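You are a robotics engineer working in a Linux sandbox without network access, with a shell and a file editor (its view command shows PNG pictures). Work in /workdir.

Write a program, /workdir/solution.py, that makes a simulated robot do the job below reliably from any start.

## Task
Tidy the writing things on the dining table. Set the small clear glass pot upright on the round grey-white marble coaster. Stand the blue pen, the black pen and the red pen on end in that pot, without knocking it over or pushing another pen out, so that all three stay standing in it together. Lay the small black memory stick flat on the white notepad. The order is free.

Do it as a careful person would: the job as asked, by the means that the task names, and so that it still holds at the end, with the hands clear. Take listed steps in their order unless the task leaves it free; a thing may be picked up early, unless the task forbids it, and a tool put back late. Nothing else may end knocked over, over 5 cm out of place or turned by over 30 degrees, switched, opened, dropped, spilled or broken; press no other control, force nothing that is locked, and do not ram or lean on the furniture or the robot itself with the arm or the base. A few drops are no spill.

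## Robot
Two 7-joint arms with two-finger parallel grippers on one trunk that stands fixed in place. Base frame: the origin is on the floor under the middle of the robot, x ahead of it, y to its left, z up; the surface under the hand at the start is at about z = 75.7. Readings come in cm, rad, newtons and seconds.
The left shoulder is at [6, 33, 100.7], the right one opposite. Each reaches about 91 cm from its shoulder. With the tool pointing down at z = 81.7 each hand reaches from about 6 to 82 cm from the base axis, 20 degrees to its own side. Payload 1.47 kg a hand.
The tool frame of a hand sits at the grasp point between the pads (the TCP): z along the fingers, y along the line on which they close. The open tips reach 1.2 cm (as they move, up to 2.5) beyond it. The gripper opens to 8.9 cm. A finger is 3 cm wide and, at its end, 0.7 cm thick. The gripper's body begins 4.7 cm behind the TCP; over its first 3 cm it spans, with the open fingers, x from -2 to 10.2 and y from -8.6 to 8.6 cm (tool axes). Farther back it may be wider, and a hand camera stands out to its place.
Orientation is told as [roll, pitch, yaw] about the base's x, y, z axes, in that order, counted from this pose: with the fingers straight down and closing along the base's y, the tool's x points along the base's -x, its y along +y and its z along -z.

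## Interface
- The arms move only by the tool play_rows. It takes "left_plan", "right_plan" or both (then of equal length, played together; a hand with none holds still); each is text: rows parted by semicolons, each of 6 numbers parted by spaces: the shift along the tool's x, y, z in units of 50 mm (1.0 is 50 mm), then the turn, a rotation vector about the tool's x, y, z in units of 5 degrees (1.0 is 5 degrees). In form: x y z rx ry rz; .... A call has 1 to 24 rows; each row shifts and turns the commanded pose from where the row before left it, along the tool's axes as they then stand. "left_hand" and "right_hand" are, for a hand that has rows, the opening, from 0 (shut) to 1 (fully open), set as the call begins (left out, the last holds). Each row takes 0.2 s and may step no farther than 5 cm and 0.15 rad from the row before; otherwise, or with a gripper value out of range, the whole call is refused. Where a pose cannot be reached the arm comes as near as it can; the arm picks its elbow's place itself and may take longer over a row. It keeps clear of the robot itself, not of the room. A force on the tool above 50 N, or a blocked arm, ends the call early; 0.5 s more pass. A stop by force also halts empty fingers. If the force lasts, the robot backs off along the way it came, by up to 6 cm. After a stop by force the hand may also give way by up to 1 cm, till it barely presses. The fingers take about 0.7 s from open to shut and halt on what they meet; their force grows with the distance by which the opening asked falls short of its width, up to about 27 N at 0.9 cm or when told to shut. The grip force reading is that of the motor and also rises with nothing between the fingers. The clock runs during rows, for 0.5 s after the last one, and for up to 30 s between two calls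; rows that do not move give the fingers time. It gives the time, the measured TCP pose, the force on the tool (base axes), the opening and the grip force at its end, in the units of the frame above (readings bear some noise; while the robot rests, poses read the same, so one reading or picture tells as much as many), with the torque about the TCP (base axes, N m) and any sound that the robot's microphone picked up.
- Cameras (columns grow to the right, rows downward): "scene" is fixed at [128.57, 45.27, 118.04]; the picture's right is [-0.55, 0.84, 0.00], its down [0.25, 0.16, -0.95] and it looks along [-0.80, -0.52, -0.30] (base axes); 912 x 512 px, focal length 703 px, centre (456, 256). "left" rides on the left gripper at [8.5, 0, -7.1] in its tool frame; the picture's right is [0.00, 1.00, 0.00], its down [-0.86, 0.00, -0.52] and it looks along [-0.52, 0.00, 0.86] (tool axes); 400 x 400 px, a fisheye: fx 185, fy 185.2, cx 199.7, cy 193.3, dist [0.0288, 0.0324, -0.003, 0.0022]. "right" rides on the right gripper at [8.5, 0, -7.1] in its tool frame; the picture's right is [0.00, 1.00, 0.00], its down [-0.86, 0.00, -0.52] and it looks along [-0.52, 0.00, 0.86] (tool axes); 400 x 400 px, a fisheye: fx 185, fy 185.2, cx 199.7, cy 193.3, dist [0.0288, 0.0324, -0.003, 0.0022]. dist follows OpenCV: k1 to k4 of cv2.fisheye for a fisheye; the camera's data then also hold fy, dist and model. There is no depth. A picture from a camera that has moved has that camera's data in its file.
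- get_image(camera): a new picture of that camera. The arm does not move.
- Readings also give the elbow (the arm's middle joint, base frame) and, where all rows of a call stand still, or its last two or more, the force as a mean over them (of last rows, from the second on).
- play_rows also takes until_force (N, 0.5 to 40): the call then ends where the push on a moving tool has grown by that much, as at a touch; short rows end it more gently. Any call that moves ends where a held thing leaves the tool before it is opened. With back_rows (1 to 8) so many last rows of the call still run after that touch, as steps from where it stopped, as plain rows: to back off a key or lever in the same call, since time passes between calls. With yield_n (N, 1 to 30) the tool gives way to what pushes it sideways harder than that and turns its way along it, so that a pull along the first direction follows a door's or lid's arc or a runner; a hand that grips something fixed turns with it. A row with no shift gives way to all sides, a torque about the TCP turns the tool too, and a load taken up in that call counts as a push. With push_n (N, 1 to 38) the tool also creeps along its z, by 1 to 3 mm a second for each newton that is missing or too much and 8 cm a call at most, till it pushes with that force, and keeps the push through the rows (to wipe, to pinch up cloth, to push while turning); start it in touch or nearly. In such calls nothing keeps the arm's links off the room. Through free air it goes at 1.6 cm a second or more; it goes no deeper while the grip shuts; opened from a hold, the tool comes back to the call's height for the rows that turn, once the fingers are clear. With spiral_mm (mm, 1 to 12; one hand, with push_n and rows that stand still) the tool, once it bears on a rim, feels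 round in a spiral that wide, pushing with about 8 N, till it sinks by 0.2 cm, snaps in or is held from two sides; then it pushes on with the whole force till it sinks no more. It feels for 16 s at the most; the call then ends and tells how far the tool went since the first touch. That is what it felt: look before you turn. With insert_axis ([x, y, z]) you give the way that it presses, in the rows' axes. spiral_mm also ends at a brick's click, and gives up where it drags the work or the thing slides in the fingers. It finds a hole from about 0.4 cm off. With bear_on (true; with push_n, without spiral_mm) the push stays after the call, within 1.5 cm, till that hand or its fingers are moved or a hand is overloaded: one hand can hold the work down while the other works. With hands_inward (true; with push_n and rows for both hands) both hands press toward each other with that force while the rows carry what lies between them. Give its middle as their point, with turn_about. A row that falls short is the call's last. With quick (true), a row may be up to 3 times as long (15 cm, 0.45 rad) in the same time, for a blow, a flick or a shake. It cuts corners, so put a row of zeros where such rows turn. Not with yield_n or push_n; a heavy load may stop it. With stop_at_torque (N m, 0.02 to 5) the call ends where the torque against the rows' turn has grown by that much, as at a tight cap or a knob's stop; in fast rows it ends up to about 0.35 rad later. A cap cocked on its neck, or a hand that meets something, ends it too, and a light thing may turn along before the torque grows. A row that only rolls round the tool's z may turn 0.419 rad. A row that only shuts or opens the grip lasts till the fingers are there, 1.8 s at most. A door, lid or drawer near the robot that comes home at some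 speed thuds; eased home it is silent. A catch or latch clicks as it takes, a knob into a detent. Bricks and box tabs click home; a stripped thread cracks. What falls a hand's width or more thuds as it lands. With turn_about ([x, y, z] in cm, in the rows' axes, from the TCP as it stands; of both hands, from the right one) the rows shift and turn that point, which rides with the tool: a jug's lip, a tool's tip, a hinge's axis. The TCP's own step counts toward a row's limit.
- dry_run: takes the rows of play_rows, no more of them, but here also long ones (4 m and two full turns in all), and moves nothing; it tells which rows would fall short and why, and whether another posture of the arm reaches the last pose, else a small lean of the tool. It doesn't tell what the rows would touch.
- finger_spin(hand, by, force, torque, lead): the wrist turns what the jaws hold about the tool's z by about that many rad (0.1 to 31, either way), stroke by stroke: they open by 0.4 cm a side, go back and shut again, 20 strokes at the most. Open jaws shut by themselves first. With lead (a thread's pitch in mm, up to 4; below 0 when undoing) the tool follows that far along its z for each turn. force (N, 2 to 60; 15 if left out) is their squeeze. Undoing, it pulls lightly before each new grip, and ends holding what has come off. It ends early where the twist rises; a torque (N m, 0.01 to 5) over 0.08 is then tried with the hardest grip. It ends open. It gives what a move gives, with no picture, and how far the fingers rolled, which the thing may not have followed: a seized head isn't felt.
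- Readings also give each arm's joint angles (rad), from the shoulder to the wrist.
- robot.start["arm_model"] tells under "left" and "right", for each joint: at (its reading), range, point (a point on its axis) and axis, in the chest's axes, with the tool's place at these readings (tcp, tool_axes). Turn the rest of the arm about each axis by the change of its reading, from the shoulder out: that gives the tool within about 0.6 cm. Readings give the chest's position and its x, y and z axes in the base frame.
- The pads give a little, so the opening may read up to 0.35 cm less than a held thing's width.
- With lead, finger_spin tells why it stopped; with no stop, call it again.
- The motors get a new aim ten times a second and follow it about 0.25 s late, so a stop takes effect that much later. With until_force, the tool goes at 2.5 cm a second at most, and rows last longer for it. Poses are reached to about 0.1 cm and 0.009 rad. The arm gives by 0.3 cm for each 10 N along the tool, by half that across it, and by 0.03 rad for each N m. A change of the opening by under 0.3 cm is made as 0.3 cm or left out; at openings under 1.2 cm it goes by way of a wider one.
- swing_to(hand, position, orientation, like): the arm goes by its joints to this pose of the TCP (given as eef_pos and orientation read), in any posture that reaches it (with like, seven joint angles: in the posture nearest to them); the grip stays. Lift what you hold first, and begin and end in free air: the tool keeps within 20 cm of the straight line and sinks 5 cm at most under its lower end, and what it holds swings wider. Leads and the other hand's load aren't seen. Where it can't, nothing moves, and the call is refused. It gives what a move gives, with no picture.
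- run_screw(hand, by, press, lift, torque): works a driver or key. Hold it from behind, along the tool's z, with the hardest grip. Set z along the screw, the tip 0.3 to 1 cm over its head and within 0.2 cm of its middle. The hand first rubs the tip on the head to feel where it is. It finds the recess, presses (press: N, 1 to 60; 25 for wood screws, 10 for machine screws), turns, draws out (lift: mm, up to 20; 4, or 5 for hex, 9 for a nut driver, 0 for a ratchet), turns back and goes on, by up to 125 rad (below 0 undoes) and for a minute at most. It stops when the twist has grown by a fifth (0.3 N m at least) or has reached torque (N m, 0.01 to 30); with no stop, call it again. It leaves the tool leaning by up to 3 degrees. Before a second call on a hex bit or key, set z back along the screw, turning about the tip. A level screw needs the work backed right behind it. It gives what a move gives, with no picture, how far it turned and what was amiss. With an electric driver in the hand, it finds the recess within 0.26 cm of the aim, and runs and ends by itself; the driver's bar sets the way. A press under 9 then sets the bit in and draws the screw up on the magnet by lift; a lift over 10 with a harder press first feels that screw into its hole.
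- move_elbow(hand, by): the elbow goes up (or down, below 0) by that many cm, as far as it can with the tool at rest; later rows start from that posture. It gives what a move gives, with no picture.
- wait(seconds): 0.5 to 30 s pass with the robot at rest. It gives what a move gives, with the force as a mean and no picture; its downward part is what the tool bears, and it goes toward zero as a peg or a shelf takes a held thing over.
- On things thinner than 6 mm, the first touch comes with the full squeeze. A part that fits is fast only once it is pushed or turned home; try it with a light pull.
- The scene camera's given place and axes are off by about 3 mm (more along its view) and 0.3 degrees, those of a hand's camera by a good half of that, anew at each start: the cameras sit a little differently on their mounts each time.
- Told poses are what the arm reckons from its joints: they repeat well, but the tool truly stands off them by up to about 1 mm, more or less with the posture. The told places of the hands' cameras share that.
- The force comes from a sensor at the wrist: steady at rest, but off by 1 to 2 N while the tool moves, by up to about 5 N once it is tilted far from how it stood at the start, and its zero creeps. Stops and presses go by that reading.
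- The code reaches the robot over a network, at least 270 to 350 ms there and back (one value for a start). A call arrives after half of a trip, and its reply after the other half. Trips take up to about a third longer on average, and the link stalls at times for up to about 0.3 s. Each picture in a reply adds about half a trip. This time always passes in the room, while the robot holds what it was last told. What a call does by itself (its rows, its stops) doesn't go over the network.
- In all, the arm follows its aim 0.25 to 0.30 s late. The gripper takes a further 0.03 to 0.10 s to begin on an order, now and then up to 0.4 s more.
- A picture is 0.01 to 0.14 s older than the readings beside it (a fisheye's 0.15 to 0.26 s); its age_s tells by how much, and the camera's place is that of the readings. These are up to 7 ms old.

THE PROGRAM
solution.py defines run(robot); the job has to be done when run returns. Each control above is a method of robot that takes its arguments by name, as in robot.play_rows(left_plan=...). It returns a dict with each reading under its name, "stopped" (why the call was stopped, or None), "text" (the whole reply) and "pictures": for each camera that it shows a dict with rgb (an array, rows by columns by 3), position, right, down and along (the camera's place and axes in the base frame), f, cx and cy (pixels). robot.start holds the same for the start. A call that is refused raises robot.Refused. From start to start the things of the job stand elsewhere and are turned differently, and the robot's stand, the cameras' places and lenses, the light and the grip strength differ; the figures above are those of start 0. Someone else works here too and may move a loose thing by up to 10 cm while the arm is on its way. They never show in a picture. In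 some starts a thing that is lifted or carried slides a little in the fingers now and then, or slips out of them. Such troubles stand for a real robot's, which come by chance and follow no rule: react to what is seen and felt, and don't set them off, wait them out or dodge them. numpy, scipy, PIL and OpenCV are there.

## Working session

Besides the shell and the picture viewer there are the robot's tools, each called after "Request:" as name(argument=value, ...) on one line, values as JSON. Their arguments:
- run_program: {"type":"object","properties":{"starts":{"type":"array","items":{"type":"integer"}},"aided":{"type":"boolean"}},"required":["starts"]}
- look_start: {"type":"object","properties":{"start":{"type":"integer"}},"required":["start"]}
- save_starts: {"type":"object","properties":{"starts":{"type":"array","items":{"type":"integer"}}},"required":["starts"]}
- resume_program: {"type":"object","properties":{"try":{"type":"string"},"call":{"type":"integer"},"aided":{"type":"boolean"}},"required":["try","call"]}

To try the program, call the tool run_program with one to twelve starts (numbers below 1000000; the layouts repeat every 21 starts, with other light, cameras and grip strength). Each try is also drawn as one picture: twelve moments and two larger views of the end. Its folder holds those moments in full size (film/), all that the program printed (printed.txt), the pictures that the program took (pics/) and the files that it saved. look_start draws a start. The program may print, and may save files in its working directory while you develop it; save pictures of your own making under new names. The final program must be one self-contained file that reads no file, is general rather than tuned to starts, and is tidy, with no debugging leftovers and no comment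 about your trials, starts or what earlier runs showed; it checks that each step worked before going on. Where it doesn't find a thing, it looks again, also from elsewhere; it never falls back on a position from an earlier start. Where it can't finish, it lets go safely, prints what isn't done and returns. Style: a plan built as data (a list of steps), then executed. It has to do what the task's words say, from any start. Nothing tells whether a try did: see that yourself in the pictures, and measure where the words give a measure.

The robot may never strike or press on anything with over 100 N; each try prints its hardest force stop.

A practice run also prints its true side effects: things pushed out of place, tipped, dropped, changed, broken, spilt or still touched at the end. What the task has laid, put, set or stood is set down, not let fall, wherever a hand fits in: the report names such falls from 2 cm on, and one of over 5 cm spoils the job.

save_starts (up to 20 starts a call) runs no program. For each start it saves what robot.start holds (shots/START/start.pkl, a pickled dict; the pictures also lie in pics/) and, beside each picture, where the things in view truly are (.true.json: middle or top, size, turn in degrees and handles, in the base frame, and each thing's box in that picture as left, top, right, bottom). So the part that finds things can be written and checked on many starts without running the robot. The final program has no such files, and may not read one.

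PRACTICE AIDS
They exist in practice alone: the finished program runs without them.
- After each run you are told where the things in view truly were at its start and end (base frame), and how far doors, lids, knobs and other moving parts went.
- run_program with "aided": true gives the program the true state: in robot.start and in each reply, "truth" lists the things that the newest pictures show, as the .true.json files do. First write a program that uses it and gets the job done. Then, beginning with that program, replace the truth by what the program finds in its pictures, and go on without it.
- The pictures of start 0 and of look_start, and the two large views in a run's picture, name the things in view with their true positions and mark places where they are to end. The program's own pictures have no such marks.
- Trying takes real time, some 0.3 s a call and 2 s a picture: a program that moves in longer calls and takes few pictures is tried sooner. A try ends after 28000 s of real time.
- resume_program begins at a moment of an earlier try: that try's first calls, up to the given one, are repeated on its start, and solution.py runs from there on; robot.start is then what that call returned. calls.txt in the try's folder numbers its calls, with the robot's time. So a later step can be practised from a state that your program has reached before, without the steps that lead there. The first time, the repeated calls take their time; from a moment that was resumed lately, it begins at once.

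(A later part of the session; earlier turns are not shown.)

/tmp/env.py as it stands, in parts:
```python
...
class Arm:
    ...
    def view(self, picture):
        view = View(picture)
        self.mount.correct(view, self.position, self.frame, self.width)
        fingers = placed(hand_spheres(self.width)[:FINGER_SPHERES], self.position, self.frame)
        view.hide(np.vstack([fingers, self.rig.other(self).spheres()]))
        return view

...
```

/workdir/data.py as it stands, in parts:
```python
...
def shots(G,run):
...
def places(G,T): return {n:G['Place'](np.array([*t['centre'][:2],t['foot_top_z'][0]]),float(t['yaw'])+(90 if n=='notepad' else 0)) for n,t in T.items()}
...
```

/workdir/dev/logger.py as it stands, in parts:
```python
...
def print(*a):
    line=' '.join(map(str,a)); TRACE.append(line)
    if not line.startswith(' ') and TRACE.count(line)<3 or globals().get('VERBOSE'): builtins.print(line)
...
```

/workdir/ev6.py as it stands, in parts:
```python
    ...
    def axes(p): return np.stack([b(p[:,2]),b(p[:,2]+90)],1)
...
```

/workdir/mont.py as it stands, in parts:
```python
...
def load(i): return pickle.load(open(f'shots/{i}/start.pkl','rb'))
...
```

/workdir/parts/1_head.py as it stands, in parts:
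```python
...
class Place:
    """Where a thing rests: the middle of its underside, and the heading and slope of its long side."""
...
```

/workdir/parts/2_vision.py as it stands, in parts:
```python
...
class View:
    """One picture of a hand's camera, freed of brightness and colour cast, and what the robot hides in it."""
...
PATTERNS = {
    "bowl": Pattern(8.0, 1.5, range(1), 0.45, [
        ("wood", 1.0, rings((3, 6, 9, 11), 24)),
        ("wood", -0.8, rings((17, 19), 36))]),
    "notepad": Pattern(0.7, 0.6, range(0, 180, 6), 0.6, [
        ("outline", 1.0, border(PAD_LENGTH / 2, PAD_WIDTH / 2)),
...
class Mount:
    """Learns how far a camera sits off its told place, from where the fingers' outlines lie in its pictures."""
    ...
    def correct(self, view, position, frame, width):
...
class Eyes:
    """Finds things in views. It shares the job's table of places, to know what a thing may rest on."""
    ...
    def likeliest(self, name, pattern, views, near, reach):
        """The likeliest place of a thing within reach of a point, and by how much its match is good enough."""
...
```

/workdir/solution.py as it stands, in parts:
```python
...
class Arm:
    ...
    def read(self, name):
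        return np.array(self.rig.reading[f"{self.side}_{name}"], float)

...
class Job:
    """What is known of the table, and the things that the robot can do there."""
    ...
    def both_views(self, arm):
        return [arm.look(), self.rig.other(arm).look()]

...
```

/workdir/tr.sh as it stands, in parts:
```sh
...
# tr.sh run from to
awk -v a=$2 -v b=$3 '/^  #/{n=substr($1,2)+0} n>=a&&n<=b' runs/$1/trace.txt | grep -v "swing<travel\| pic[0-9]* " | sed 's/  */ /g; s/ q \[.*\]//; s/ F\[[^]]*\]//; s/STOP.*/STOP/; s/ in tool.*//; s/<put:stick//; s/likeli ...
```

View /tmp/m.png

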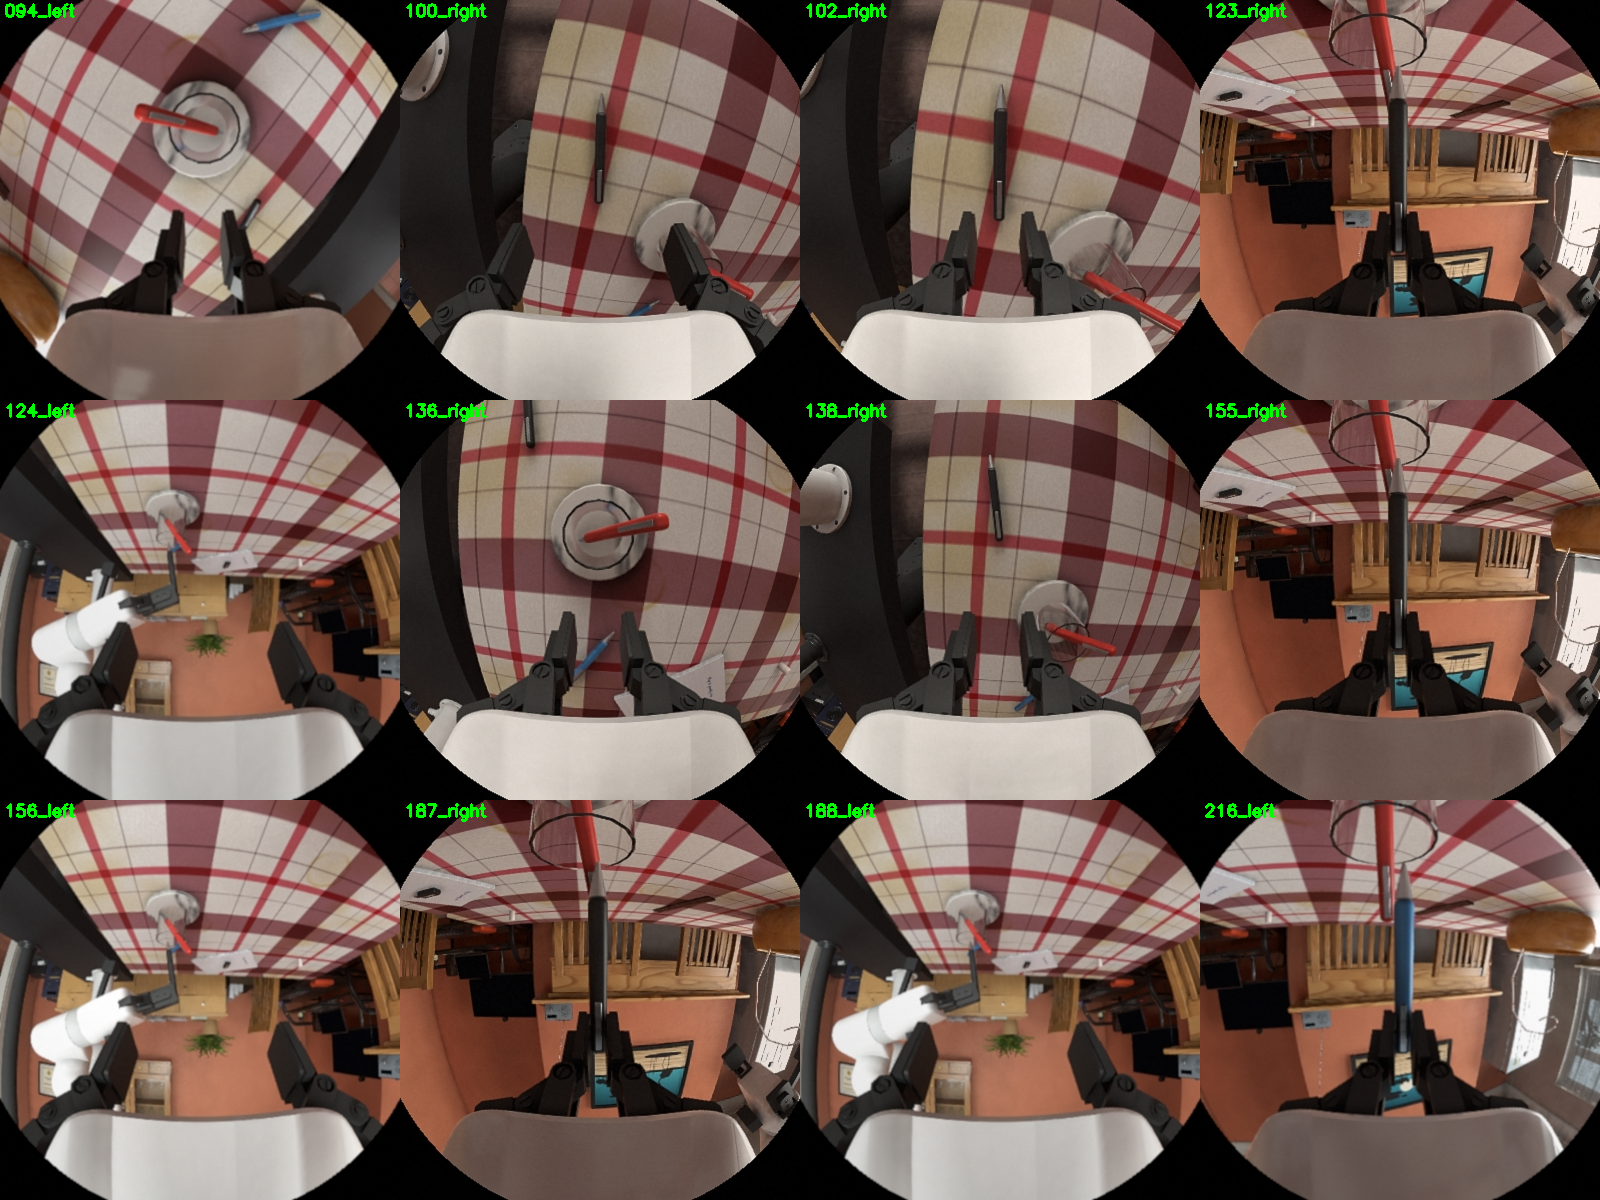

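```bash
cd /workdir; cat runs/023_start630012/pics/123_right.json; echo; cat > ev10.py <<'E'
import sys,json,cv2,numpy as np,data
G=data.env(); globals().update({k:v for k,v in G.items() if not k.startswith('__')})
d='/workdir/runs/023_start630012/pics/'
def V(n):
    j=json.load(open(d+n+'.json')); j['rgb']=cv2.imread(d+n+'.png')[...,::-1].copy()
    return View(j)
np.set_printoptions(precision=2,suppress=True)
P={}; E=Eyes(P)
for n in('094_left','136_right','168_right','199_right'):
    v=V(n); P.clear()
    for t in('coaster','pot'):
        P[t],m=E.likeliest(t,PATTERNS[t],[v],v.position,16.); print(n,t,P[t].foot,round(m,2))
for a,b in(('085_left','086_right'),('123_right','124_left'),('155_right','156_left'),('187_right','188_left'),('216_left','217_right'),('248_right','249_left')):
    vs=[V(a),V(b)]
    for w in(vs,vs[:1],vs[1:]):
        p,m=E.likeliest('pot',PATTERNS['pot'],w,P['pot'].foot,12.); print(a,len(w),p.foot,round(m,2),'cam',w[0].position-P['pot'].foot)
E
python ev10.py
```

```text
{"position": [35.55, 12.85, 90.86], "right": [-0.0067, 1.0, 0.0026], "down": [-0.1645, -0.0037, 0.9864], "along": [0.9864, 0.0062, 0.1646], "f": 185.0, "cx": 199.7, "cy": 193.3, "fy": 185.2, "dist": [0.0288, 0.0324, -0.003, 0.0022], "model": "fisheye", "age_s": 0.213}
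094_left coaster [45.85 11.59 75.7 ] 0.4
094_left pot [45.78 11.41 76.9 ] 0.51
136_right coaster [45.8  11.82 75.7 ] 0.4
136_right pot [45.74 11.68 76.9 ] 0.53
168_right coaster [45.8  11.85 75.7 ] 0.39
168_right pot [45.73 11.66 76.9 ] 0.51
199_right coaster [45.84 11.78 75.7 ] 0.41
199_right pot [45.74 11.62 76.9 ] 0.47
085_left 2 [45.47 11.91 76.9 ] 0.39 cam [-7.95 -1.98 14.35]
085_left 1 [45.47 11.91 76.9 ] 0.47 cam [-7.95 -1.98 14.35]
085_left 1 [45.99 12.3  76.9 ] -0.17 cam [  6.32 -55.67  25.89]
123_right 2 [46.04 11.62 76.9 ] 0.46 cam [-10.19   1.23  13.96]
123_right 1 [46.04 11.62 76.9 ] 0.46 cam [-10.19   1.23  13.96]
123_right 1 [46.16 12.21 76.9 ] -0.1 cam [ 6.2  32.46 25.65]
155_right 2 [46.04 11.61 76.9 ] 0.46 cam [-10.06   1.17  13.48]
155_right 1 [46.04 11.61 76.9 ] 0.46 cam [-10.06   1.17  13.48]
155_right 1 [46.17 12.22 76.9 ] -0.1 cam [ 6.2  32.44 25.63]
187_right 2 [46.04 11.65 76.9 ] 0.42 cam [-9.73  0.99 12.92]
187_right 1 [46.04 11.65 76.9 ] 0.42 cam [-9.73  0.99 12.92]
187_right 1 [46.16 12.21 76.9 ] -0.1 cam [ 6.2  32.44 25.63]
216_left 2 [45.5 11.9 76.9] 0.44 cam [-9.29 -1.29 13.18]
216_left 1 [45.5 11.9 76.9] 0.44 cam [-9.29 -1.29 13.18]
216_left 1 [45.31 11.91 76.9 ] -0.13 cam [  6.34 -55.66  25.91]
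248_right 2 [46.06 11.71 76.9 ] 0.45 cam [-8.81 -3.99 13.43]
248_right 1 [46.06 11.71 76.9 ] 0.45 cam [-8.81 -3.99 13.43]
248_right 1 [46.16 12.15 76.9 ] -0.11 cam [ 6.29 32.47 25.71]
```

```bash
cd /workdir; for r in 024 030; do echo == $r; grep -v "^ " runs/${r}_start630012/trace.txt; grep "likeliest pot\|yoghurt\| pic[0-9]* .*line_up\| pic[0-9]* .*inspect" runs/${r}_start630012/trace.txt | sed 's/  */ /g; s/ in tool.*//' | cut -c1-110 | tail -32; done; diff <(sed -n '/def line_up/,/def lower/p' runs/023_start630012/solution.py) <(sed -n '/def line_up/,/def lower/p' parts/4_job.py); grep -n "def has_moved" -A4 runs/023_start630012/solution.py
```

```text
== 024
the stick slipped out of the fingers
could not get hold of the stick
could not get hold of the stick
could not get hold of the stick
could not get hold of the stick
could not get hold of the stick
could not get hold of the stick
could not get hold of the stick
could not get hold of the stick
Not done: the stick is not on the notepad.
cpu 74.74480564
 #60 pic23 left look<look_down_on<inspect:pot
 ~ likeliest pot ([45.88, 11.99, 76.9], 0.0, 0.0) [0.94, 0.94, 0.17, 0.14] 
 #71 pic27 left look<both_views<line_up<insert<stand:red
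 #72 pic28 right look<both_views<line_up<insert<stand:red
 #74 pic29 left look<both_views<line_up<insert<stand:red
 #75 pic30 right look<both_views<line_up<insert<stand:red
 ~ likeliest pot ([46.04, 12.02, 76.9], 0.0, 0.0) [0.89, 0.89, 0.13, 0.11] 
 #81 pic31 left look<look_down_on<inspect:pot
 ~ likeliest pot ([45.92, 12.01, 76.9], 0.0, 0.0) [0.87, 0.87, 0.17, 0.14] 
 #96 pic35 right look<both_views<line_up<insert<stand:black
 #97 pic36 left look<both_views<line_up<insert<stand:black
 #99 pic37 right look<both_views<line_up<insert<stand:black
 #100 pic38 left look<both_views<line_up<insert<stand:black
 ~ likeliest pot ([46.2, 12.09, 76.9], 0.0, 0.0) [0.76, 0.75, 0.14, 0.13] 
 #107 pic39 right look<look_down_on<inspect:pot
 ~ likeliest pot ([45.95, 11.92, 76.9], 0.0, 0.0) [0.79, 0.79, 0.14, 0.14] 
 #121 pic43 left look<both_views<line_up<insert<stand:blue
 #122 pic44 right look<both_views<line_up<insert<stand:blue
 #124 pic45 left look<both_views<line_up<insert<stand:blue
 #125 pic46 right look<both_views<line_up<insert<stand:blue
 ~ likeliest pot ([46.08, 12.0, 76.9], 0.0, 0.0) [0.73, 0.73, 0.2, 0.16] 
 #132 pic47 left look<look_down_on<inspect:pot
 ~ likeliest pot ([45.76, 12.11, 76.9], 0.0, 0.0) [0.72, 0.72, 0.14, 0.12] 
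 #136 pic48 right look<look_down_on<inspect:stick
 #140 pic50 right look<look_down_on<inspect:stick
 #144 pic52 right look<look_down_on<inspect:stick
 #148 pic54 right look<look_down_on<inspect:stick
 #150 pic55 right look<look_down_on<inspect:stick
 #154 pic57 right look<look_down_on<inspect:stick
 #158 pic59 right look<look_down_on<inspect:stick
 #162 pic61 right look<look_down_on<inspect:stick
 #164 pic62 right look<look_down_on<inspect:stick
== 030
DROP 31 -0.3 18
the stick slipped out of the fingers
DROP 50 1.0 11
the stick slipped out of the fingers
DROP 72 0.7 15
the stick slipped out of the fingers
DROP 89 1.7 0
the stick slipped out of the fingers
at target True
cpu 56.971236703
 ~ likeliest pot ([58.66, 20.34, 75.7], 0.0, 0.0) [0.45, 0.23, 0.2, 0.19] 
 #34 pic10 right look<look_down_on<inspect:stick
 #54 pic15 right look<look_down_on<inspect:stick
 #75 pic21 right look<look_down_on<inspect:stick
 #92 pic25 right look<look_down_on<inspect:stick
 #113 pic31 left look<look_down_on<inspect:stick
863:def has_moved(name, before, after, distance):
864-    turned = abs(wrapped(after.heading - before.heading)) if name in PENS + ("stick",) else 0.0
865-    return level_distance(before.foot, after.foot) > distance or turned > 10 * distance
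866-
867-
```

```bash
cd /workdir; cat > ev10.py <<'E'
import sys,json,cv2,numpy as np,data,glob,os
G=data.env(); globals().update({k:v for k,v in G.items() if not k.startswith('__')})
d='/workdir/runs/023_start630012/pics/'
S=data.shots(G,'/workdir/runs/024_start630012'); rel={}
np.set_printoptions(precision=2,suppress=True)
for s in S[:2]:
    a=s.arm(); v=View(s.pic); rel[s.cam]=((v.position-a.position)@a.frame, v.axes@a.frame); print(s.cam,rel[s.cam][0])
for s in S[30:49]: print(s.cam,(s.view().position-s.pic['position'])@s.arm().frame,end='; ')
print(S[-1].T.get('pot'),S[47].T.get('pot'))
M={'left':Mount(),'right':Mount()}; P={}; E=Eyes(P); VS={}
for f in sorted(glob.glob(d+'*t.json')):
    n=os.path.basename(f)[:-5]; cam=n[4:]
    if int(n[:3])>200: break
    j=json.load(open(f)); j['rgb']=cv2.imread(d+n+'.png')[...,::-1].copy(); v=View(j)
    frame=v.axes.T@rel[cam][1]; pos=v.position-frame@rel[cam][0]; res=[]
    for w in(8.88,8.2,5.6,4.2,3.0,2.4,2.1):
        m=Mount(); u=View(j); m.correct(u,pos,frame,w); res.append((round(float(m.fits.max()),2),w,m.errors[m.fits.argmax()]))
    b=max(res,key=lambda r:r[0]); w=b[1] if int(n[:3]) not in(81,85,120,123,152,155,183,187,33) else 1
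    M[cam].correct(v,pos,frame,w); VS[n]=v
    if cam=='right' or n[:3] in('094','067'): print(n,b,M[cam].errors[M[cam].fits.argmax()])
for n in('094_left','136_right','168_right'):
    v=VS[n]; P.clear()
    for t in('coaster','pot'):
        P[t],m=E.likeliest(t,PATTERNS[t],[v],v.position,16.); print(n,t,P[t].foot,round(m,2))
for a,b in(('085_left','086_right'),('123_right','124_left'),('155_right','156_left'),('187_right','188_left')):
    p,m=E.likeliest('pot',PATTERNS['pot'],[VS[a],VS[b]],P['pot'].foot,12.); print(a,p.foot,round(m,2))
E
OMP_NUM_THREADS=1 python ev10.py
```

```text
left [ 8.65 -0.04 -7.03]
right [ 8.49 -0.05 -7.16]
right [-0.1  0.2  0.3]; left [-0.3 -0.2  0. ]; right [-0.1  0.1  0.3]; left [-0.3 -0.2 -0. ]; right [-0.   0.1  0.2]; right [-0.   0.1  0.1]; right [-0.   0.1  0.1]; right [0.  0.1 0.1]; left [-0.3 -0.2  0. ]; right [-0.   0.1  0.1]; left [-0.3 -0.2  0. ]; right [-0.   0.1  0.1]; left [-0.3 -0.2  0. ]; left [-0.3 -0.2  0. ]; left [-0.3 -0.2  0. ]; left [-0.3 -0.2 -0. ]; right [-0.   0.1  0.1]; left [-0.3 -0.2  0. ]; right [-0.   0.1  0.1]; {'name': 'yoghurt pot', 'centre': [45.8, 12.1, 80.3], 'size': [5.8, 5.8, 6.8], 'yaw': -159.0, 'tilt': 0, 'foot_top_z': [76.9, 83.7]} {'name': 'yoghurt pot', 'centre': [45.9, 12.0, 80.3], 'size': [5.8, 5.8, 6.8], 'yaw': -159.0, 'tilt': 0, 'foot_top_z': [76.9, 83.7]}
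000_right (0.41, 8.2, array([-0.1, -0.1,  0.4])) [-0.1 -0.1  0.4]
010_right (0.34, 8.88, array([0. , 0.2, 0.2])) [0.  0.2 0.2]
013_right (0.2, 8.2, array([ 0.2, -0.2,  0.2])) [ 0.2 -0.2  0.2]
034_right (0.55, 8.88, array([0. , 0.1, 0.1])) [0.  0.2 0.2]
061_right (0.45, 8.88, array([-0.1,  0.1,  0.2])) [0.  0.1 0.2]
067_left (0.6, 8.88, array([-0.3, -0.2,  0. ])) [-0.2 -0.2 -0.1]
082_right (0.41, 8.88, array([-0.1,  0.1,  0.2])) [-0.1  0.1  0.3]
086_right (0.42, 8.88, array([-0.1,  0.1,  0.2])) [-0.1  0.1  0.3]
094_left (0.61, 2.4, array([-0.1, -0.2, -0.2])) [-0.2 -0.2 -0.1]
100_right (0.47, 8.88, array([0.2, 0.1, 0. ])) [0.  0.1 0.2]
102_right (0.51, 3.0, array([ 0.1,  0.2, -0.1])) [0.  0.1 0.1]
105_right (0.45, 3.0, array([ 0.2,  0.1, -0.2])) [0.  0.1 0.1]
108_right (0.43, 3.0, array([0.1, 0.2, 0. ])) [0.  0.1 0.1]
110_right (0.3, 3.0, array([ 0.1,  0.2, -0.1])) [0.  0.1 0.1]
113_right (0.32, 2.4, array([ 0.1, -0.1,  0. ])) [0.  0.1 0.1]
120_right (0.2, 2.1, array([ 0. , -0.3,  0. ])) [0.  0.1 0.1]
123_right (0.19, 2.1, array([ 0. , -0.3,  0. ])) [0.  0.1 0.1]
136_right (0.4, 3.0, array([ 0.1,  0.1, -0.1])) [0.  0.1 0.1]
138_right (0.41, 3.0, array([0. , 0.2, 0.1])) [0.  0.1 0.1]
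141_right (0.48, 3.0, array([ 0.2,  0.1, -0.2])) [0.  0.1 0.1]
143_right (0.32, 3.0, array([ 0.2,  0.1, -0.2])) [0.  0.1 0.1]
145_right (0.31, 3.0, array([ 0.3,  0.1, -0.3])) [0.  0.2 0.1]
152_right (0.2, 2.1, array([ 0. , -0.3,  0. ])) [0.  0.2 0.1]
155_right (0.2, 2.1, array([ 0. , -0.3,  0. ])) [0.  0.2 0.1]
168_right (0.41, 3.0, array([ 0.1,  0.1, -0.1])) [0.  0.1 0.1]
170_right (0.37, 3.0, array([0. , 0.2, 0.1])) [0.  0.1 0.1]
172_right (0.42, 3.0, array([ 0.2,  0.1, -0.2])) [0.  0.2 0.1]
175_right (0.33, 3.0, array([ 0.1,  0.2, -0.1])) [0.  0.2 0.1]
177_right (0.32, 3.0, array([ 0.3,  0.1, -0.3])) [0.  0.2 0.1]
183_right (0.2, 2.1, array([ 0. , -0.3,  0. ])) [0.  0.2 0.1]
187_right (0.2, 2.1, array([ 0.1, -0.3,  0. ])) [0.  0.2 0.1]
199_right (0.41, 3.0, array([ 0.1,  0.1, -0.1])) [0.  0.2 0.1]
094_left coaster [45.89 11.88 75.7 ] 0.4
094_left pot [45.83 11.69 76.9 ] 0.51
136_right coaster [45.9  11.82 75.7 ] 0.39
136_right pot [45.84 11.7  76.9 ] 0.53
168_right coaster [45.9  11.87 75.7 ] 0.38
168_right pot [45.84 11.69 76.9 ] 0.52
085_left [45.78 11.76 76.9 ] 0.57
123_right [46.09 11.73 76.9 ] 0.5
155_right [46.09 11.82 76.9 ] 0.49
187_right [46.11 11.85 76.9 ] 0.46
```

```bash
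cd /workdir; diff runs/023_start630012/solution.py dev/solution_v2.py && echo same; sed -n 116,140p runs/023_start630012/calls.txt | tr '\n' ';'; echo; sed -n '/def likeliest/,/def find_carried/p' dev/solution_v2.py; grep -n "no longer" dev/solution_v2.py
```

```text
same
116 257.8 s get_image;117 261.2 s play_rows;118 261.6 s get_image;119 265.1 s play_rows;120 266.4 s play_rows;121 269.0 s play_rows;122 272.0 s swing_to;123 274.0 s swing_to;124 274.4 s get_image;125 275.0 s get_image;126 278.3 s play_rows;127 278.8 s get_image;128 279.4 s get_image;129 281.4 s play_rows;130 284.5 s swing_to;131 285.7 s play_rows;132 291.4 s play_rows;133 294.0 s play_rows;134 295.4 s play_rows;135 296.9 s play_rows;136 298.9 s play_rows;137 301.0 s swing_to;138 301.5 s get_image;139 305.9 s swing_to;140 306.3 s get_image;
    def likeliest(self, name, views, near, reach):
        """The likeliest place of a thing within reach of a point, and whether the thing is recognised there."""
        def match(poses):
            feet, slopes = self.settle(name, poses)
            axes = np.stack([bearing(poses[:, 2]) + slopes[:, None] * UP, bearing(poses[:, 2] + 90)], 1)
            return pattern.match(views, feet + pattern.height * UP, axes)

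        pattern, last = PATTERNS[name], self.places.get(name)
        steps = (0.7 * pattern.cell, 0.7 * pattern.cell, pattern.headings.step // 3)
        guesses = list(self.guesses(name, views, near, reach)) + ([(*last.foot[:2], last.heading)] if last else [])
        poses, matches = map(np.array, zip(*(climb(match, guess, steps) for guess in guesses)))
        if last and name in ("coaster", "pot"):
            matches += EXPECTED_BONUS * (level_distance(poses, last.foot) < 1.0)
        best = matches.argmax()
        feet, slopes = self.settle(name, poses)
        return Place(feet[best], poses[best, 2], slopes[best]), matches[best] > pattern.least

    def find(self, name, views, near, reach):
        place, recognised = self.likeliest(name, views, near, reach)
        return place if recognised else None

    def find_carried(self, view, foot):
1211:            raise Trouble(f"the {target} is no longer where it was")
1302:                raise Trouble("the pot is no longer where it was")
```

```bash
cd /workdir; cat >> ev10.py <<'E'
print('---')
real=G['climb']; B=[]
def cl(*a):
    r=real(*a); B.append((round(float(r[1]),2),r[0][:2].round(2).tolist())); return r
G['climb']=cl
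rng=np.random.default_rng(0)
for a,b in(('123_right','124_left'),('155_right','156_left'),('187_right','188_left')):
  for k in range(6):
    P['pot']=Place(np.array([45.85,11.8,76.9])+rng.uniform(-.3,.3,3)*(1,1,0)); B.clear()
    p,m=E.likeliest('pot',PATTERNS['pot'],[VS[a],VS[b]],P['pot'].foot,12.); print(a,P['pot'].foot,p.foot,round(m,2),sorted(B)[::-1][:3])
E
OMP_NUM_THREADS=1 python ev10.py | sed -n '/---/,$p'; sed -n 1,60p mock.py | cut -c1-220
```

```text
---
123_right [45.93 11.66 76.9 ] [46.1  11.74 76.9 ] 0.5 [(0.73, [46.1, 11.74]), (0.73, [46.09, 11.74]), (0.16, [49.98, 15.62])]
123_right [45.56 11.99 76.9 ] [46.1  11.73 76.9 ] 0.5 [(0.73, [46.1, 11.73]), (0.64, [45.99, 11.75]), (0.16, [49.99, 15.63])]
123_right [45.91 11.94 76.9 ] [46.11 11.73 76.9 ] 0.5 [(0.73, [46.11, 11.73]), (0.73, [46.11, 11.73]), (0.16, [49.99, 15.63])]
123_right [46.11 11.99 76.9 ] [46.1  11.73 76.9 ] 0.5 [(0.73, [46.1, 11.73]), (0.73, [46.09, 11.73]), (0.16, [49.98, 15.63])]
123_right [46.06 11.52 76.9 ] [46.1  11.73 76.9 ] 0.5 [(0.73, [46.1, 11.73]), (0.73, [46.09, 11.73]), (0.16, [49.98, 15.63])]
123_right [45.66 12.02 76.9 ] [46.1  11.73 76.9 ] 0.5 [(0.73, [46.1, 11.73]), (0.73, [46.09, 11.73]), (0.16, [49.98, 15.63])]
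155_right [45.73 11.75 76.9 ] [46.08 11.83 76.9 ] 0.49 [(0.72, [46.09, 11.83]), (0.72, [46.08, 11.83]), (0.17, [41.71, 2.35])]
155_right [45.62 11.9  76.9 ] [46.09 11.83 76.9 ] 0.49 [(0.72, [46.09, 11.83]), (0.71, [46.06, 11.83]), (0.17, [41.71, 2.35])]
155_right [45.92 11.73 76.9 ] [46.08 11.82 76.9 ] 0.49 [(0.72, [46.08, 11.82]), (0.72, [46.08, 11.82]), (0.17, [41.7, 2.36])]
155_right [46.14 11.91 76.9 ] [46.08 11.82 76.9 ] 0.49 [(0.72, [46.08, 11.82]), (0.72, [46.08, 11.82]), (0.17, [41.7, 2.33])]
155_right [45.96 11.73 76.9 ] [46.08 11.82 76.9 ] 0.49 [(0.72, [46.08, 11.82]), (0.72, [46.08, 11.82]), (0.17, [41.7, 2.32])]
155_right [45.98 11.82 76.9 ] [46.09 11.83 76.9 ] 0.49 [(0.72, [46.09, 11.83]), (0.72, [46.09, 11.82]), (0.17, [41.72, 2.45])]
187_right [45.84 12.03 76.9 ] [46.1  11.86 76.9 ] 0.46 [(0.69, [46.1, 11.86]), (0.69, [46.1, 11.85]), (0.14, [55.26, 14.34])]
187_right [45.76 11.84 76.9 ] [46.11 11.86 76.9 ] 0.46 [(0.69, [46.11, 11.86]), (0.68, [46.1, 11.84]), (0.13, [54.27, 14.4])]
187_right [45.91 11.7  76.9 ] [46.1  11.85 76.9 ] 0.46 [(0.69, [46.1, 11.85]), (0.68, [46.1, 11.85]), (0.14, [55.27, 14.34])]
187_right [46.08 11.64 76.9 ] [46.1  11.85 76.9 ] 0.46 [(0.69, [46.1, 11.85]), (0.69, [46.1, 11.85]), (0.13, [54.26, 14.4])]
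187_right [45.6 12.  76.9] [46.11 11.85 76.9 ] 0.46 [(0.69, [46.11, 11.85]), (0.67, [46.03, 11.85]), (0.13, [54.25, 14.4])]
187_right [45.69 12.03 76.9 ] [46.11 11.85 76.9 ] 0.46 [(0.69, [46.11, 11.85]), (0.69, [46.1, 11.85]), (0.14, [55.25, 14.34])]
"""Kinematic stand-in for the simulator, to test planning offline."""
import sys, copy, io, contextlib, time, numpy as np, cv
from scipy.spatial.transform import Rotation as Rot
src=''.join(open(f).read() for f in ['parts/1_head.py','dev/aided_eyes.py','parts/3_motion.py','parts/4_job.py','dev/logger.py'])
G={'__name__':'__main__'}; exec(compile(src,'mocked','exec'),G); open('/tmp/mocked.py','w').write(src)
D=np.diag([-1.,1,-1])
class Mock:
    mock=True
    class Refused(Exception): pass
    def __init__(s,i,rng=None):
        s.start=cv.load(i); s.T=[t for t in copy.deepcopy(cv.truth(i)) if t['name']!='fruit bowl']; s.t=0
        if rng is not None:
            for t in s.T:
                if t['name']=='memory stick' or rng.random()<0.5: continue
                for _ in range(50):
                    a=rng.uniform(0,6.28); c=np.array(t['centre'])+rng.uniform(3,10)*np.array([np.cos(a),np.sin(a),0])
                    if all(u is t or np.linalg.norm((c-u['centre'])[:2])>(max(u['size'][:2])+max(t['size'][:2]))/2*0.9 for u in s.T) and c[0]>24 and -42<c[1]<34: t['centre']=list(c.round(1)); break
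        s.ch={h:G['Chain'](s.start['arm_model'][h],np.array(s.start['chest position'])) for h in('left','right')}
        s.q={h:np.array(s.start[h+'_joint angles']) for h in s.ch}; s.w={h:8.88 for h in s.ch}; s.held={}
        s.start['truth']=copy.deepcopy(s.T)
    def pose(s,h): p,R,_,_=s.ch[h].forward(s.q[h]); return p[0],R[0]
    def setrod(s,t,c,d):
        t['centre']=list(c.round(2)); t['yaw']=np.degrees(np.arctan2(d[1],d[0])); e=abs(np.arcsin(np.clip(d[2],-1,1)))
        if t['name']=='pen':
            t['tilt']=np.degrees(e); hh=12*np.sin(e)+1.1*np.cos(e)
        else: hh=t['size'][2]
        t['foot_top_z']=[round(c[2]-hh/2,2),round(c[2]+hh/2,2)]
    def reply(s,stopped=None):
        r={'stopped':stopped,'text':'','time':round(s.t,1)}
        for h in s.ch:
            p,R=s.pose(h); r.update({h+'_eef_pos':list(p.round(2).tolist()),h+'_orientation':list(Rot.from_matrix(R@D).as_euler('xyz')),h+'_joint angles':list(s.q[h]),h+'_gripper_width':s.w[h],h+'_contact_force':[0,0,0]}
            if h in s.held:
                t,c,d=s.held[h]; s.setrod(t,p+R@c,R@d)
        r['truth']=copy.deepcopy(s.T); return r
    def get_image(s,camera): s.t+=0.4; p,R=s.pose(camera); return {'pictures':{camera:{'position':p+R@[8.5,0,-7.1]}},'truth':copy.deepcopy(s.T)}
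    def slip(s,h):
        if h in s.held and G['unlucky'](0.7):
            t,c,d=s.held.pop(h); c=np.array(t['centre']); c[:2]+=np.random.uniform(-2,2,2); c[2]=s.support(c)+(0.55 if t['name']=='pen' else t['size'][2]/2)
            s.setrod(t,c,G['bearing'](np.random.uniform(0,360))); s.w[h]=0.; return True
    def swing_to(s,hand,position,orientation,like):
        if G['unlucky'](): raise s.Refused('no')
        if s.slip(hand) or G['unlucky'](0.5): return s.reply('stop')
        s.t+=1.5+np.abs(np.array(like)-s.q[hand]).max(); s.q[hand]=np.array(like); return s.reply()
    def support(s,xy):
        z=75.7
        for t in s.T:
            d=np.linalg.norm(np.array(t['centre'][:2])-xy[:2])
            if t['name']=='marble coaster' and d<5.8 or t['name']=='notepad' and d<7.5: z=max(z,t['foot_top_z'][1])
        return z
    def play_rows(s,until_force=None,**k):
        h='left' if 'left_plan' in k else 'right'; p,R=s.pose(h); s.t+=1
        if G['unlucky'](0.2): raise s.Refused('no')
        if s.slip(h) or G['unlucky'](0.7): return s.reply('stop')
        rows=np.array([[float(v) for v in r.split()] for r in k[h+'_plan'].split(';')]); assert len(rows)<=24
        if h+'_hand' in k:
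            w=k[h+'_hand']*8.9; assert 0<=w<=8.9; s.t+=0.7
            if w==0 and h not in s.held:
                tip=p+R[:,2]*2
                for t in s.T:
                    c=np.array(t['centre']); d=G['bearing'](float(t['yaw']))
```

```bash
cd /workdir; cp dev/solution_v2.py solution.py; cat >> solution.py <<'E'

def run(robot):
    job=Job(robot); arm=job.rig.arms[1]
    job.places['coaster']=Place(np.array([45.9,11.85,75.7])); job.places['pot']=Place(np.array([45.84,11.7,76.9]))
    views=job.both_views(arm)
    print(job.eyes.likeliest('pot',views,job.places['pot'].foot,12.))
    print({k:v for k,v in robot.start.items() if 'joint' in k or 'width' in k or 'eef' in k})
    cv2.imwrite('free.png',np.hstack([np.clip(v.free*4,0,255).astype(np.uint8) for v in views]))
E
```

```text
(no output)
```

Request:
resume_program(try="023_start630012", call=126)

```text
start 630012: the program ran to its end; ended at 280 s after 2 calls; force stops 0; side effects: biro is still touched; picture: runs/034_start630012/film.png
truly, at the start (base frame, cm): yoghurt pot middle [58.4, 20.3, 79.1], turned -160.0 degrees; marble coaster middle [45.9, 11.9, 76.3], turned 2.0 degrees; pen middle [44.6, -6.3, 76.2], turned 55.0 degrees; pen middle [34.2, 21.6, 76.2], turned 97.0 degrees; pen middle [32.9, 7.8, 76.2], turned 90.0 degrees; memory stick middle [74.4, 10.2, 76.2], turned -95.0 degrees; notepad middle [61.3, -18.1, 76.1], turned -65.0 degrees
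truly, at the end (base frame, cm): yoghurt pot middle [45.8, 11.8, 80.3], turned -161.0 degrees; marble coaster middle [45.9, 11.9, 76.3], turned 2.0 degrees; pen middle [44.6, -6.3, 76.2], turned 55.0 degrees; pen middle [46.6, 12.8, 90.7], turned 179.0 degrees; pen middle [46.8, 12.0, 82.5], turned -164.0 degrees; memory stick middle [61.3, -18.1, 77.0], turned -96.0 degrees; notepad middle [61.3, -18.1, 76.1], turned -65.0 degrees; comb middle [82.4, 33.9, 76.0], turned -23.0 degrees; fruit bowl middle [69.6, 65.5, 94.0], turned -60.0 degrees
(Place(foot=array([46.03425, 11.62575, 76.9    ]), heading=np.float64(0.0), slope=np.float64(0.0)), np.True_)
{'left_eef_pos': [51.99, 32.96, 103.69], 'left_gripper_width': 8.88, 'left_joint angles': [-0.332, 0.075, -0.028, 1.881, 0.726, 1.538, 1.049], 'right_eef_pos': [45.28, 12.8, 95.94], 'right_gripper_width': 1.08, 'right_joint angles': [1.127, 0.302, 0.03, 2.037, -1.6, 1.045, -0.869], "right joints allow a turn about the tool's z of": [3.84, -2.094]}
```

```bash
cd /workdir; sed -n 60,120p mock.py | cut -c1-250; cat cv.py | head -20 | cut -c1-200; sed -n 96,124p runs/023_start630012/calls.txt | tr '\n' ';'
```

```text
                    c=np.array(t['centre']); d=G['bearing'](float(t['yaw']))
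                    if t['name'] in('pen','memory stick','yoghurt pot') and np.linalg.norm(c-tip)<6 and abs((c-tip)@R[:,1])<0.6:
                        s.held[h]=(t,R.T@(c-p),R.T@d); w=t['size'][0] if abs(d@R[:,1])>0.7 else t['size'][1]
            elif h in s.held and w>s.w[h]:
                t,c,d=s.held.pop(h)
                if t['name']=='pen':
                    pot=[u for u in s.T if u['name']=='yoghurt pot'][0]; f=np.array([*pot['centre'][:2],pot['foot_top_z'][0]+0.5]); dd=R@d
                    if dd[2]>0: dd=-dd
                    if dd[2]<-0.5:
                        end=p+R@c+6*dd; a=np.degrees(np.arctan2(*(-dd[1::-1]))); side=(end-f)@G['bearing'](a+90)
                        u=G['bearing'](a); side=np.clip(side,-1.15,1.15); ax=u*np.sin(0.52)+np.array([0,0,np.cos(0.52)]); s.setrod(t,f-np.sqrt(2.15**2-side**2)*u+side*G['bearing'](a+90)+6*ax,-ax)
            elif h in s.held: w=s.w[h]
            s.w[h]=round(w,2)
        for r in rows:
            assert np.linalg.norm(r[:3])<=1 and np.linalg.norm(r[3:])*np.radians(5)<=0.15
            p=p+R@r[:3]*5; R=R@Rot.from_rotvec(r[3:]*np.radians(5)).as_matrix(); s.t+=0.2; pen=0
            if until_force:
                low=p+R@[-1.5,0,G['finger_reach'](s.w[h])]; pen=s.support(low)-low[2]
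                if h in s.held:
                    t,c,d=s.held[h]; c=p+R@c; d=R@d
                    low=c+6*d*np.sign(-d[2]) if t['name']=='pen' and abs(d[2])>0.3 else c-[0,0,t['size'][2]/2]
                    pen=max(pen,s.support(low)+(0.5 if t['name']=='pen' and abs(d[2])>0.3 else 0)-low[2])
            if pen>0: p=p+[0,0,pen]
            q,ok=s.ch[h].solve(p[None],R[None],s.q[h][None],10)
            if not ok[0]: print('MOCK: falls short',h,p)
            s.q[h]=q[0]
            if pen>0: return s.reply('touch')
        return s.reply()
if __name__=='__main__':
    verbose=G['VERBOSE']='-v' in sys.argv
    for a in sys.argv[1:]:
        if a.startswith('-'): continue
        i=int(a); m=Mock(i%21,np.random.default_rng(i) if i>=21 else None); buf=io.StringIO(); t=time.time(); G['TRUTH'].clear(); G['FUZZ'][0]=float(__import__('os').environ.get('FUZZ',0)); G['random'].seed(i); np.random.seed(i); G['TRACE'].clear()
        try:
            with contextlib.redirect_stdout(sys.stdout if verbose else buf): G['run'](m)
        except Exception as e:
            import traceback; traceback.print_exc()
        print('==',i,'robot time',round(m.t),'cpu',round(time.time()-t),list(dict.fromkeys(__import__('re').sub(r'(\.\d\d)\d+',r'\1',l) for l in buf.getvalue().split('\n') if l and not l.startswith((' ','cpu')))))
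import pickle, json, numpy as np, cv2
def load(i): return pickle.load(open(f'/workdir/shots/{i}/start.pkl','rb'))
def truth(i):
    d={}
    for c in ['scene','left','right']:
        for t in json.load(open(f'/workdir/shots/{i}/pics/000_{c}.true.json'))['things']: d[(t['name'],tuple(t['centre']))]=t
    return list(d.values())
def project(p,P):
    d=np.asarray(P,float)-p['position']
    x,y,z=d@p['right'],d@p['down'],d@p['along']
    if p.get('model')=='fisheye':
        r=np.hypot(x,y)+1e-9; th=np.arctan2(r,z); k=p['dist']; t2=th*th
        s=th*(1+t2*(k[0]+t2*(k[1]+t2*(k[2]+t2*k[3]))))/r
        return np.stack([p['cx']+p['f']*x*s,p['cy']+p['fy']*y*s],-1)
    z=np.maximum(z,1e-3)
    return np.stack([p['cx']+p['f']*x/z,p['cy']+p['f']*y/z],-1)
def ortho(p,x0,x1,y0,y1,res,z=75.7):
    X,Y=np.meshgrid(np.arange(x0,x1,res),np.arange(y0,y1,res),indexing='ij')
    uv=project(p,np.stack([X,Y,np.full_like(X,z)],-1)).astype(np.float32)
    return cv2.remap(p['rgb'],uv[...,0],uv[...,1],cv2.INTER_CUBIC)
96 215.2 s get_image;97 215.8 s get_image;98 219.1 s play_rows;99 219.5 s get_image;100 220.1 s get_image;101 222.1 s play_rows;102 225.2 s swing_to;103 226.3 s play_rows;104 232.1 s play_rows;105 234.6 s play_rows;106 236.0 s play_rows;107 237.3 s play_rows;108 239.2 s play_rows;109 241.9 s swing_to;110 242.3 s get_image;111 246.7 s swing_to;112 247.2 s get_image;113 252.8 s swing_to;114 253.3 s get_image;115 257.3 s play_rows;116 257.8 s get_image;117 261.2 s play_rows;118 261.6 s get_image;119 265.1 s play_rows;120 266.4 s play_rows;121 269.0 s play_rows;122 272.0 s swing_to;123 274.0 s swing_to;124 274.4 s get_image;
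```

```bash
cd /workdir; cat > replay.py <<'E'
"""replay.py run startlog : feeds a try's recorded pictures to its own program, on the kinematic mock"""
import sys,glob,json,os,pickle,copy,cv2,numpy as np,mock,data
from scipy.spatial.transform import Rotation as Rot
run,other=sys.argv[1:3]
src=open(sys.argv[3] if len(sys.argv)>3 else f'runs/{run}/solution.py').read()+open('dev/logger.py').read()
G={'__name__':'__main__'}; exec(compile(src,'replayed','exec'),G)
start=pickle.load(open(f'runs/{other}/log.pkl','rb'))[0][2]
def pic(f):
    j=json.load(open(f)); j['rgb']=cv2.imread(f[:-4]+'png')[...,::-1].copy(); return j
F=sorted(glob.glob(f'runs/{run}/pics/*t.json'))
class R(mock.Mock):
    def __init__(s):
        s.start=start; s.T=[t for t in copy.deepcopy(start['truth']) if t['name']!='fruit bowl']; s.t=0
        s.ch={h:G['Chain'](start['arm_model'][h],np.array(start['chest position'])) for h in('left','right')}
        s.q={h:np.array(start[h+'_joint angles']) for h in s.ch}; s.w={h:8.88 for h in s.ch}; s.held={}; s.rel={}; s.lastr=start
        for h in s.ch:
            start['pictures'][h]=p=pic(F.pop(0)); fr=Rot.from_euler('xyz',start[h+'_orientation']).as_matrix()@mock.D
            s.rel[h]=((np.array(p['position'])-start[h+'_eef_pos'])@fr,np.array([p[k] for k in('right','down','along')])@fr)
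    def reply(s,stopped=None): s.lastr=super().reply(stopped); s.lastr.pop('truth'); return s.lastr
    def get_image(s,camera):
        f=F.pop(0); assert camera in f,f; p=pic(f); fr=np.array([p[k] for k in('right','down','along')]).T@s.rel[camera][1]; pos=p['position']-fr@s.rel[camera][0]
        G['print']('   file',os.path.basename(f),'off',np.round(pos-s.lastr[camera+'_eef_pos'],2))
        s.lastr[camera+'_eef_pos']=pos.round(2).tolist(); s.lastr[camera+'_orientation']=Rot.from_matrix(fr@mock.D).as_euler('xyz')
        return {'pictures':{camera:p}}
c=G['Mount'].correct
def cc(s,*a): c(s,*a); G['print']('   mount',a[-1],s.errors[s.fits.argmax()].round(1),round(s.fits.max(),2))
G['Mount'].correct=cc; G['VERBOSE']=True; mock.G['FUZZ'][0]=0
G['run'](R())
E
OMP_NUM_THREADS=1 timeout 500 python replay.py 023_start630012 024_start630012 > /tmp/rp.txt 2>&1; grep -n "file\|mount\|~\|^[a-zA-Z]" /tmp/rp.txt | sed 's/  */ /g' | cut -c1-110 | awk '/file/{printf "\n"} {sub(/^[0-9]*: ?/,""); printf "%s | ",$0}' | cut -c1-260 | tail -45
```

```text
mount 8.88 [-0.3 -0.2 0. ] 0.64 | mount 8.88 [ 0.3 0. -0.2] 0.35 | ~ likeliest bowl ([64.01, 57.67, 75.7], 0.0, 0.0) [0.78, 0.78, 0.78, 0.77]  | 
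file 002_left.json off [-0. -0.02 -0.01] | mount 8.88 [-0.3 -0.2 0. ] 1.37 | 
file 005_left.json off [-0. 0. 0.02] | mount 8.88 [-0.3 -0.2 0. ] 2.09 | 
file 010_right.json off [-0.04 -0. -0.01] | mount 8.88 [-0.3 0.3 0.4] 0.69 | 
file 013_right.json off [0.03 0.05 0.01] | mount 8.88 [-0.3 0.3 0.4] 0.79 | ~ likeliest bowl ([64.79, 59.08, 75.7], 0.0, 0.0) [0.79, 0.78, 0.78, 0.78]  | ~ likeliest notepad ([61.38, -18.42, 75.7], 24.3, 0.0) [0.95, 0.73, 0.66, 0.21]  | ~ likeliest coaster ([4
file 017_left.json off [0.05 0.1 0. ] | mount 8.88 [-0.3 -0.2 0. ] 2.43 | ~ likeliest red pen ([32.98, 7.66, 75.7], 89.7, 0.0) [0.84, 0.61, 0.61, 0.52]  | 
file 020_left.json off [0.09 0.03 0. ] | mount 8.88 [-0.3 -0.2 0. ] 3.22 | ~ likeliest stick ([74.3, 10.1, 75.7], 265.2, 0.0) [1.35, 1.35, 1.19, 0.97]  | 
file 022_left.json off [0.04 0.06 0.01] | mount 7.3 [-0.3 -0.2 0. ] 3.9 | ~ likeliest stick ([74.33, 10.15, 75.7], 265.2, 0.0) [1.4, 1.4, 1.22, 0.93]  | 
file 025_left.json off [ 0.08 0.02 -0. ] | mount 7.3 [-0.3 -0.2 0. ] 4.52 | ~ likeliest stick ([74.28, 10.15, 75.7], 265.2, 0.0) [1.37, 1.37, 1.19, 0.87]  | 
file 033_left.json off [ 0.27 -0.07 0.07] | mount 5.5 [-0.2 -0.2 -0.1] 5.05 | 
file 034_right.json off [-0. -0.02 -0. ] | mount 8.88 [-0.1 0.2 0.3] 1.13 | ~ likeliest notepad ([61.32, -18.0, 75.7], 24.6, 0.0) [0.95, 0.95, 0.79, 0.37]  | 
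file 040_left.json off [-0.06 0.03 0.05] | mount 7.3 [-0.2 -0.2 -0.1] 5.56 | ~ likeliest notepad ([61.28, -18.07, 75.7], 24.6, 0.0) [1.07, 1.07, 1.07, 0.79]  | ~ likeliest stick ([61.36, -18.24, 76.5], 265.2, 0.0) [1.34, 1.34, 1.17, 0.95]  | 
file 043_left.json off [ 0.12 -0.06 0.07] | mount 7.3 [-0.2 -0.2 -0.1] 6.07 | ~ likeliest pot ([58.36, 20.21, 75.7], 0.0, 0.0) [0.78, 0.78, 0.14, 0.11]  | 
file 045_left.json off [-0.11 -0.02 0.12] | mount 8.9 [-0.2 -0.2 -0.1] 6.7 | ~ likeliest pot ([58.29, 20.19, 75.7], 0.0, 0.0) [0.82, 0.82, 0.13, 0.12]  | 
file 048_left.json off [-0.12 -0.02 0.07] | mount 8.9 [-0.2 -0.2 -0.1] 7.29 | ~ likeliest pot ([58.26, 20.17, 75.7], 0.0, 0.0) [0.8, 0.8, 0.14, 0.12]  | 
file 053_left.json off [-0.13 -0.01 0.2 ] | mount 5.8 [-0.2 -0.2 -0.1] 7.52 | ~ find_carried [58.29, 20.24, 76.76] [0.46]  | 
file 057_left.json off [-0.09 0.04 0.46] | mount 5.8 [-0.2 -0.2 -0.1] 7.75 | ~ find_carried [51.43, 15.74, 78.79] [0.58]  | 
file 059_left.json off [-0.11 0.09 0.47] | mount 5.8 [-0.2 -0.2 -0.1] 7.98 | ~ find_carried [45.91, 11.95, 78.84] [0.56]  | 
file 060_left.json off [ 0.01 0.01 -0.01] | mount 5.8 [-0.2 -0.2 -0.1] 8.21 | 
file 061_right.json off [-0. -0.01 -0. ] | mount 8.88 [-0.1 0.2 0.3] 1.48 | ~ likeliest coaster ([45.9, 11.95, 75.7], 0.0, 0.0) [0.82, 0.82, 0.29, 0.22]  | the pot did not come to rest | 
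file 067_left.json off [-2.5 2.46 0.09] | mount 8.9 [-0.2 -0.2 -0.1] 8.85 | ~ likeliest coaster ([45.93, 11.95, 75.7], 0.0, 0.0) [0.9, 0.9, 0.33, 0.31]  | ~ likeliest pot ([45.87, 11.79, 76.9], 0.0, 0.0) [0.96, 0.19, 0.14, 0.11]  | 
file 070_left.json off [0.01 0.04 0.07] | mount 8.9 [-0.2 -0.2 -0.1] 9.1 | ~ likeliest red pen ([32.95, 7.69, 75.7], 90.0, 0.0) [0.9, 0.9, 0.62, 0.55]  | 
file 072_left.json off [ 0.02 -0.02 0.1 ] | mount 3.0 [-0.2 -0.2 -0.1] 9.69 | ~ likeliest red pen ([32.92, 7.7, 75.7], 89.4, 0.0) [0.98, 0.98, 0.6, 0.59]  | 
file 075_left.json off [ 0.03 -0.09 0.18] | mount 3.0 [-0.2 -0.2 -0.1] 10.26 | ~ likeliest red pen ([32.95, 7.7, 75.7], 89.1, 0.0) [1.05, 1.05, 0.72, 0.56]  | 
file 081_left.json off [-0.12 -0.08 0.07] | mount 1.1 [-0.2 -0.2 -0.1] 10.26 | 
file 082_right.json off [-0. -0.01 -0. ] | mount 8.88 [-0.1 0.1 0.2] 1.84 | ~ find_held red pen ([9.95, 0.0, 4.11], [-0.98, 0.0, -0.19], True) [1.31]  | 
file 085_left.json off [-0.3 -0.11 0. ] | mount 1.1 [-0.2 -0.2 -0.1] 10.26 | 
file 086_right.json off [-0. -0.01 -0. ] | mount 8.88 [-0.1 0.1 0.2] 2.27 | ~ find_held red pen ([9.98, 0.0, 4.05], [-0.98, 0.0, -0.19], True) [1.34]  | ~ likeliest pot ([45.78, 11.76, 76.9], 0.0, 0.0) [0.8, 0.8, 0.12, 0.12]  | 
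file 094_left.json off [-0.06 -0.01 0.07] | mount 2.4 [-0.2 -0.2 -0.1] 10.87 | ~ likeliest coaster ([45.9, 11.87, 75.7], 0.0, 0.0) [0.8, 0.8, 0.27, 0.26]  | ~ likeliest pot ([45.82, 11.68, 76.9], 0.0, 0.0) [0.89, 0.89, 0.18, 0.15]  | ~ find_potted red pen ([43
file 100_right.json off [ 0.04 -0.04 -0.03] | mount 8.88 [0. 0.1 0.1] 2.57 | ~ likeliest black pen ([34.18, 21.51, 75.7], 97.7, 0.0) [1.2, 1.2, 0.86, 0.74]  | 
file 102_right.json off [-0.01 -0.08 -0.05] | mount 3.0 [0. 0.1 0.1] 3.0 | ~ likeliest black pen ([34.21, 21.42, 75.7], 97.1, 0.0) [1.35, 1.35, 0.99, 0.85]  | 
file 105_right.json off [-0.01 -0.15 -0.04] | mount 3.0 [0. 0.1 0.1] 3.4 | ~ likeliest black pen ([36.67, 28.9, 75.7], 96.9, 0.0) [1.23, 1.03, 0.61, 0.56]  | 
file 108_right.json off [-0.04 -0.1 0.02] | mount 3.0 [0. 0.1 0.1] 3.75 | ~ likeliest black pen ([36.67, 28.66, 75.7], 96.6, 0.0) [1.32, 1.32, 0.91, 0.72]  | 
file 110_right.json off [-0.03 -0.12 0.02] | mount 3.0 [0. 0.1 0.1] 4.0 | ~ likeliest black pen ([36.7, 28.66, 75.7], 96.6, 0.0) [1.39, 1.38, 0.99, 0.93]  | 
file 113_right.json off [ 0.1 -0.17 0.01] | mount 3.0 [-0.3 0.3 0.5] 4.4 | ~ likeliest black pen ([36.88, 28.63, 75.7], 96.6, 0.0) [1.32, 1.31, 1.0, 0.91]  | cpu 40.094252344 | Traceback (most recent call last): | ~~~~~~~~^^^^^ | AssertionError: runs/023_start
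```

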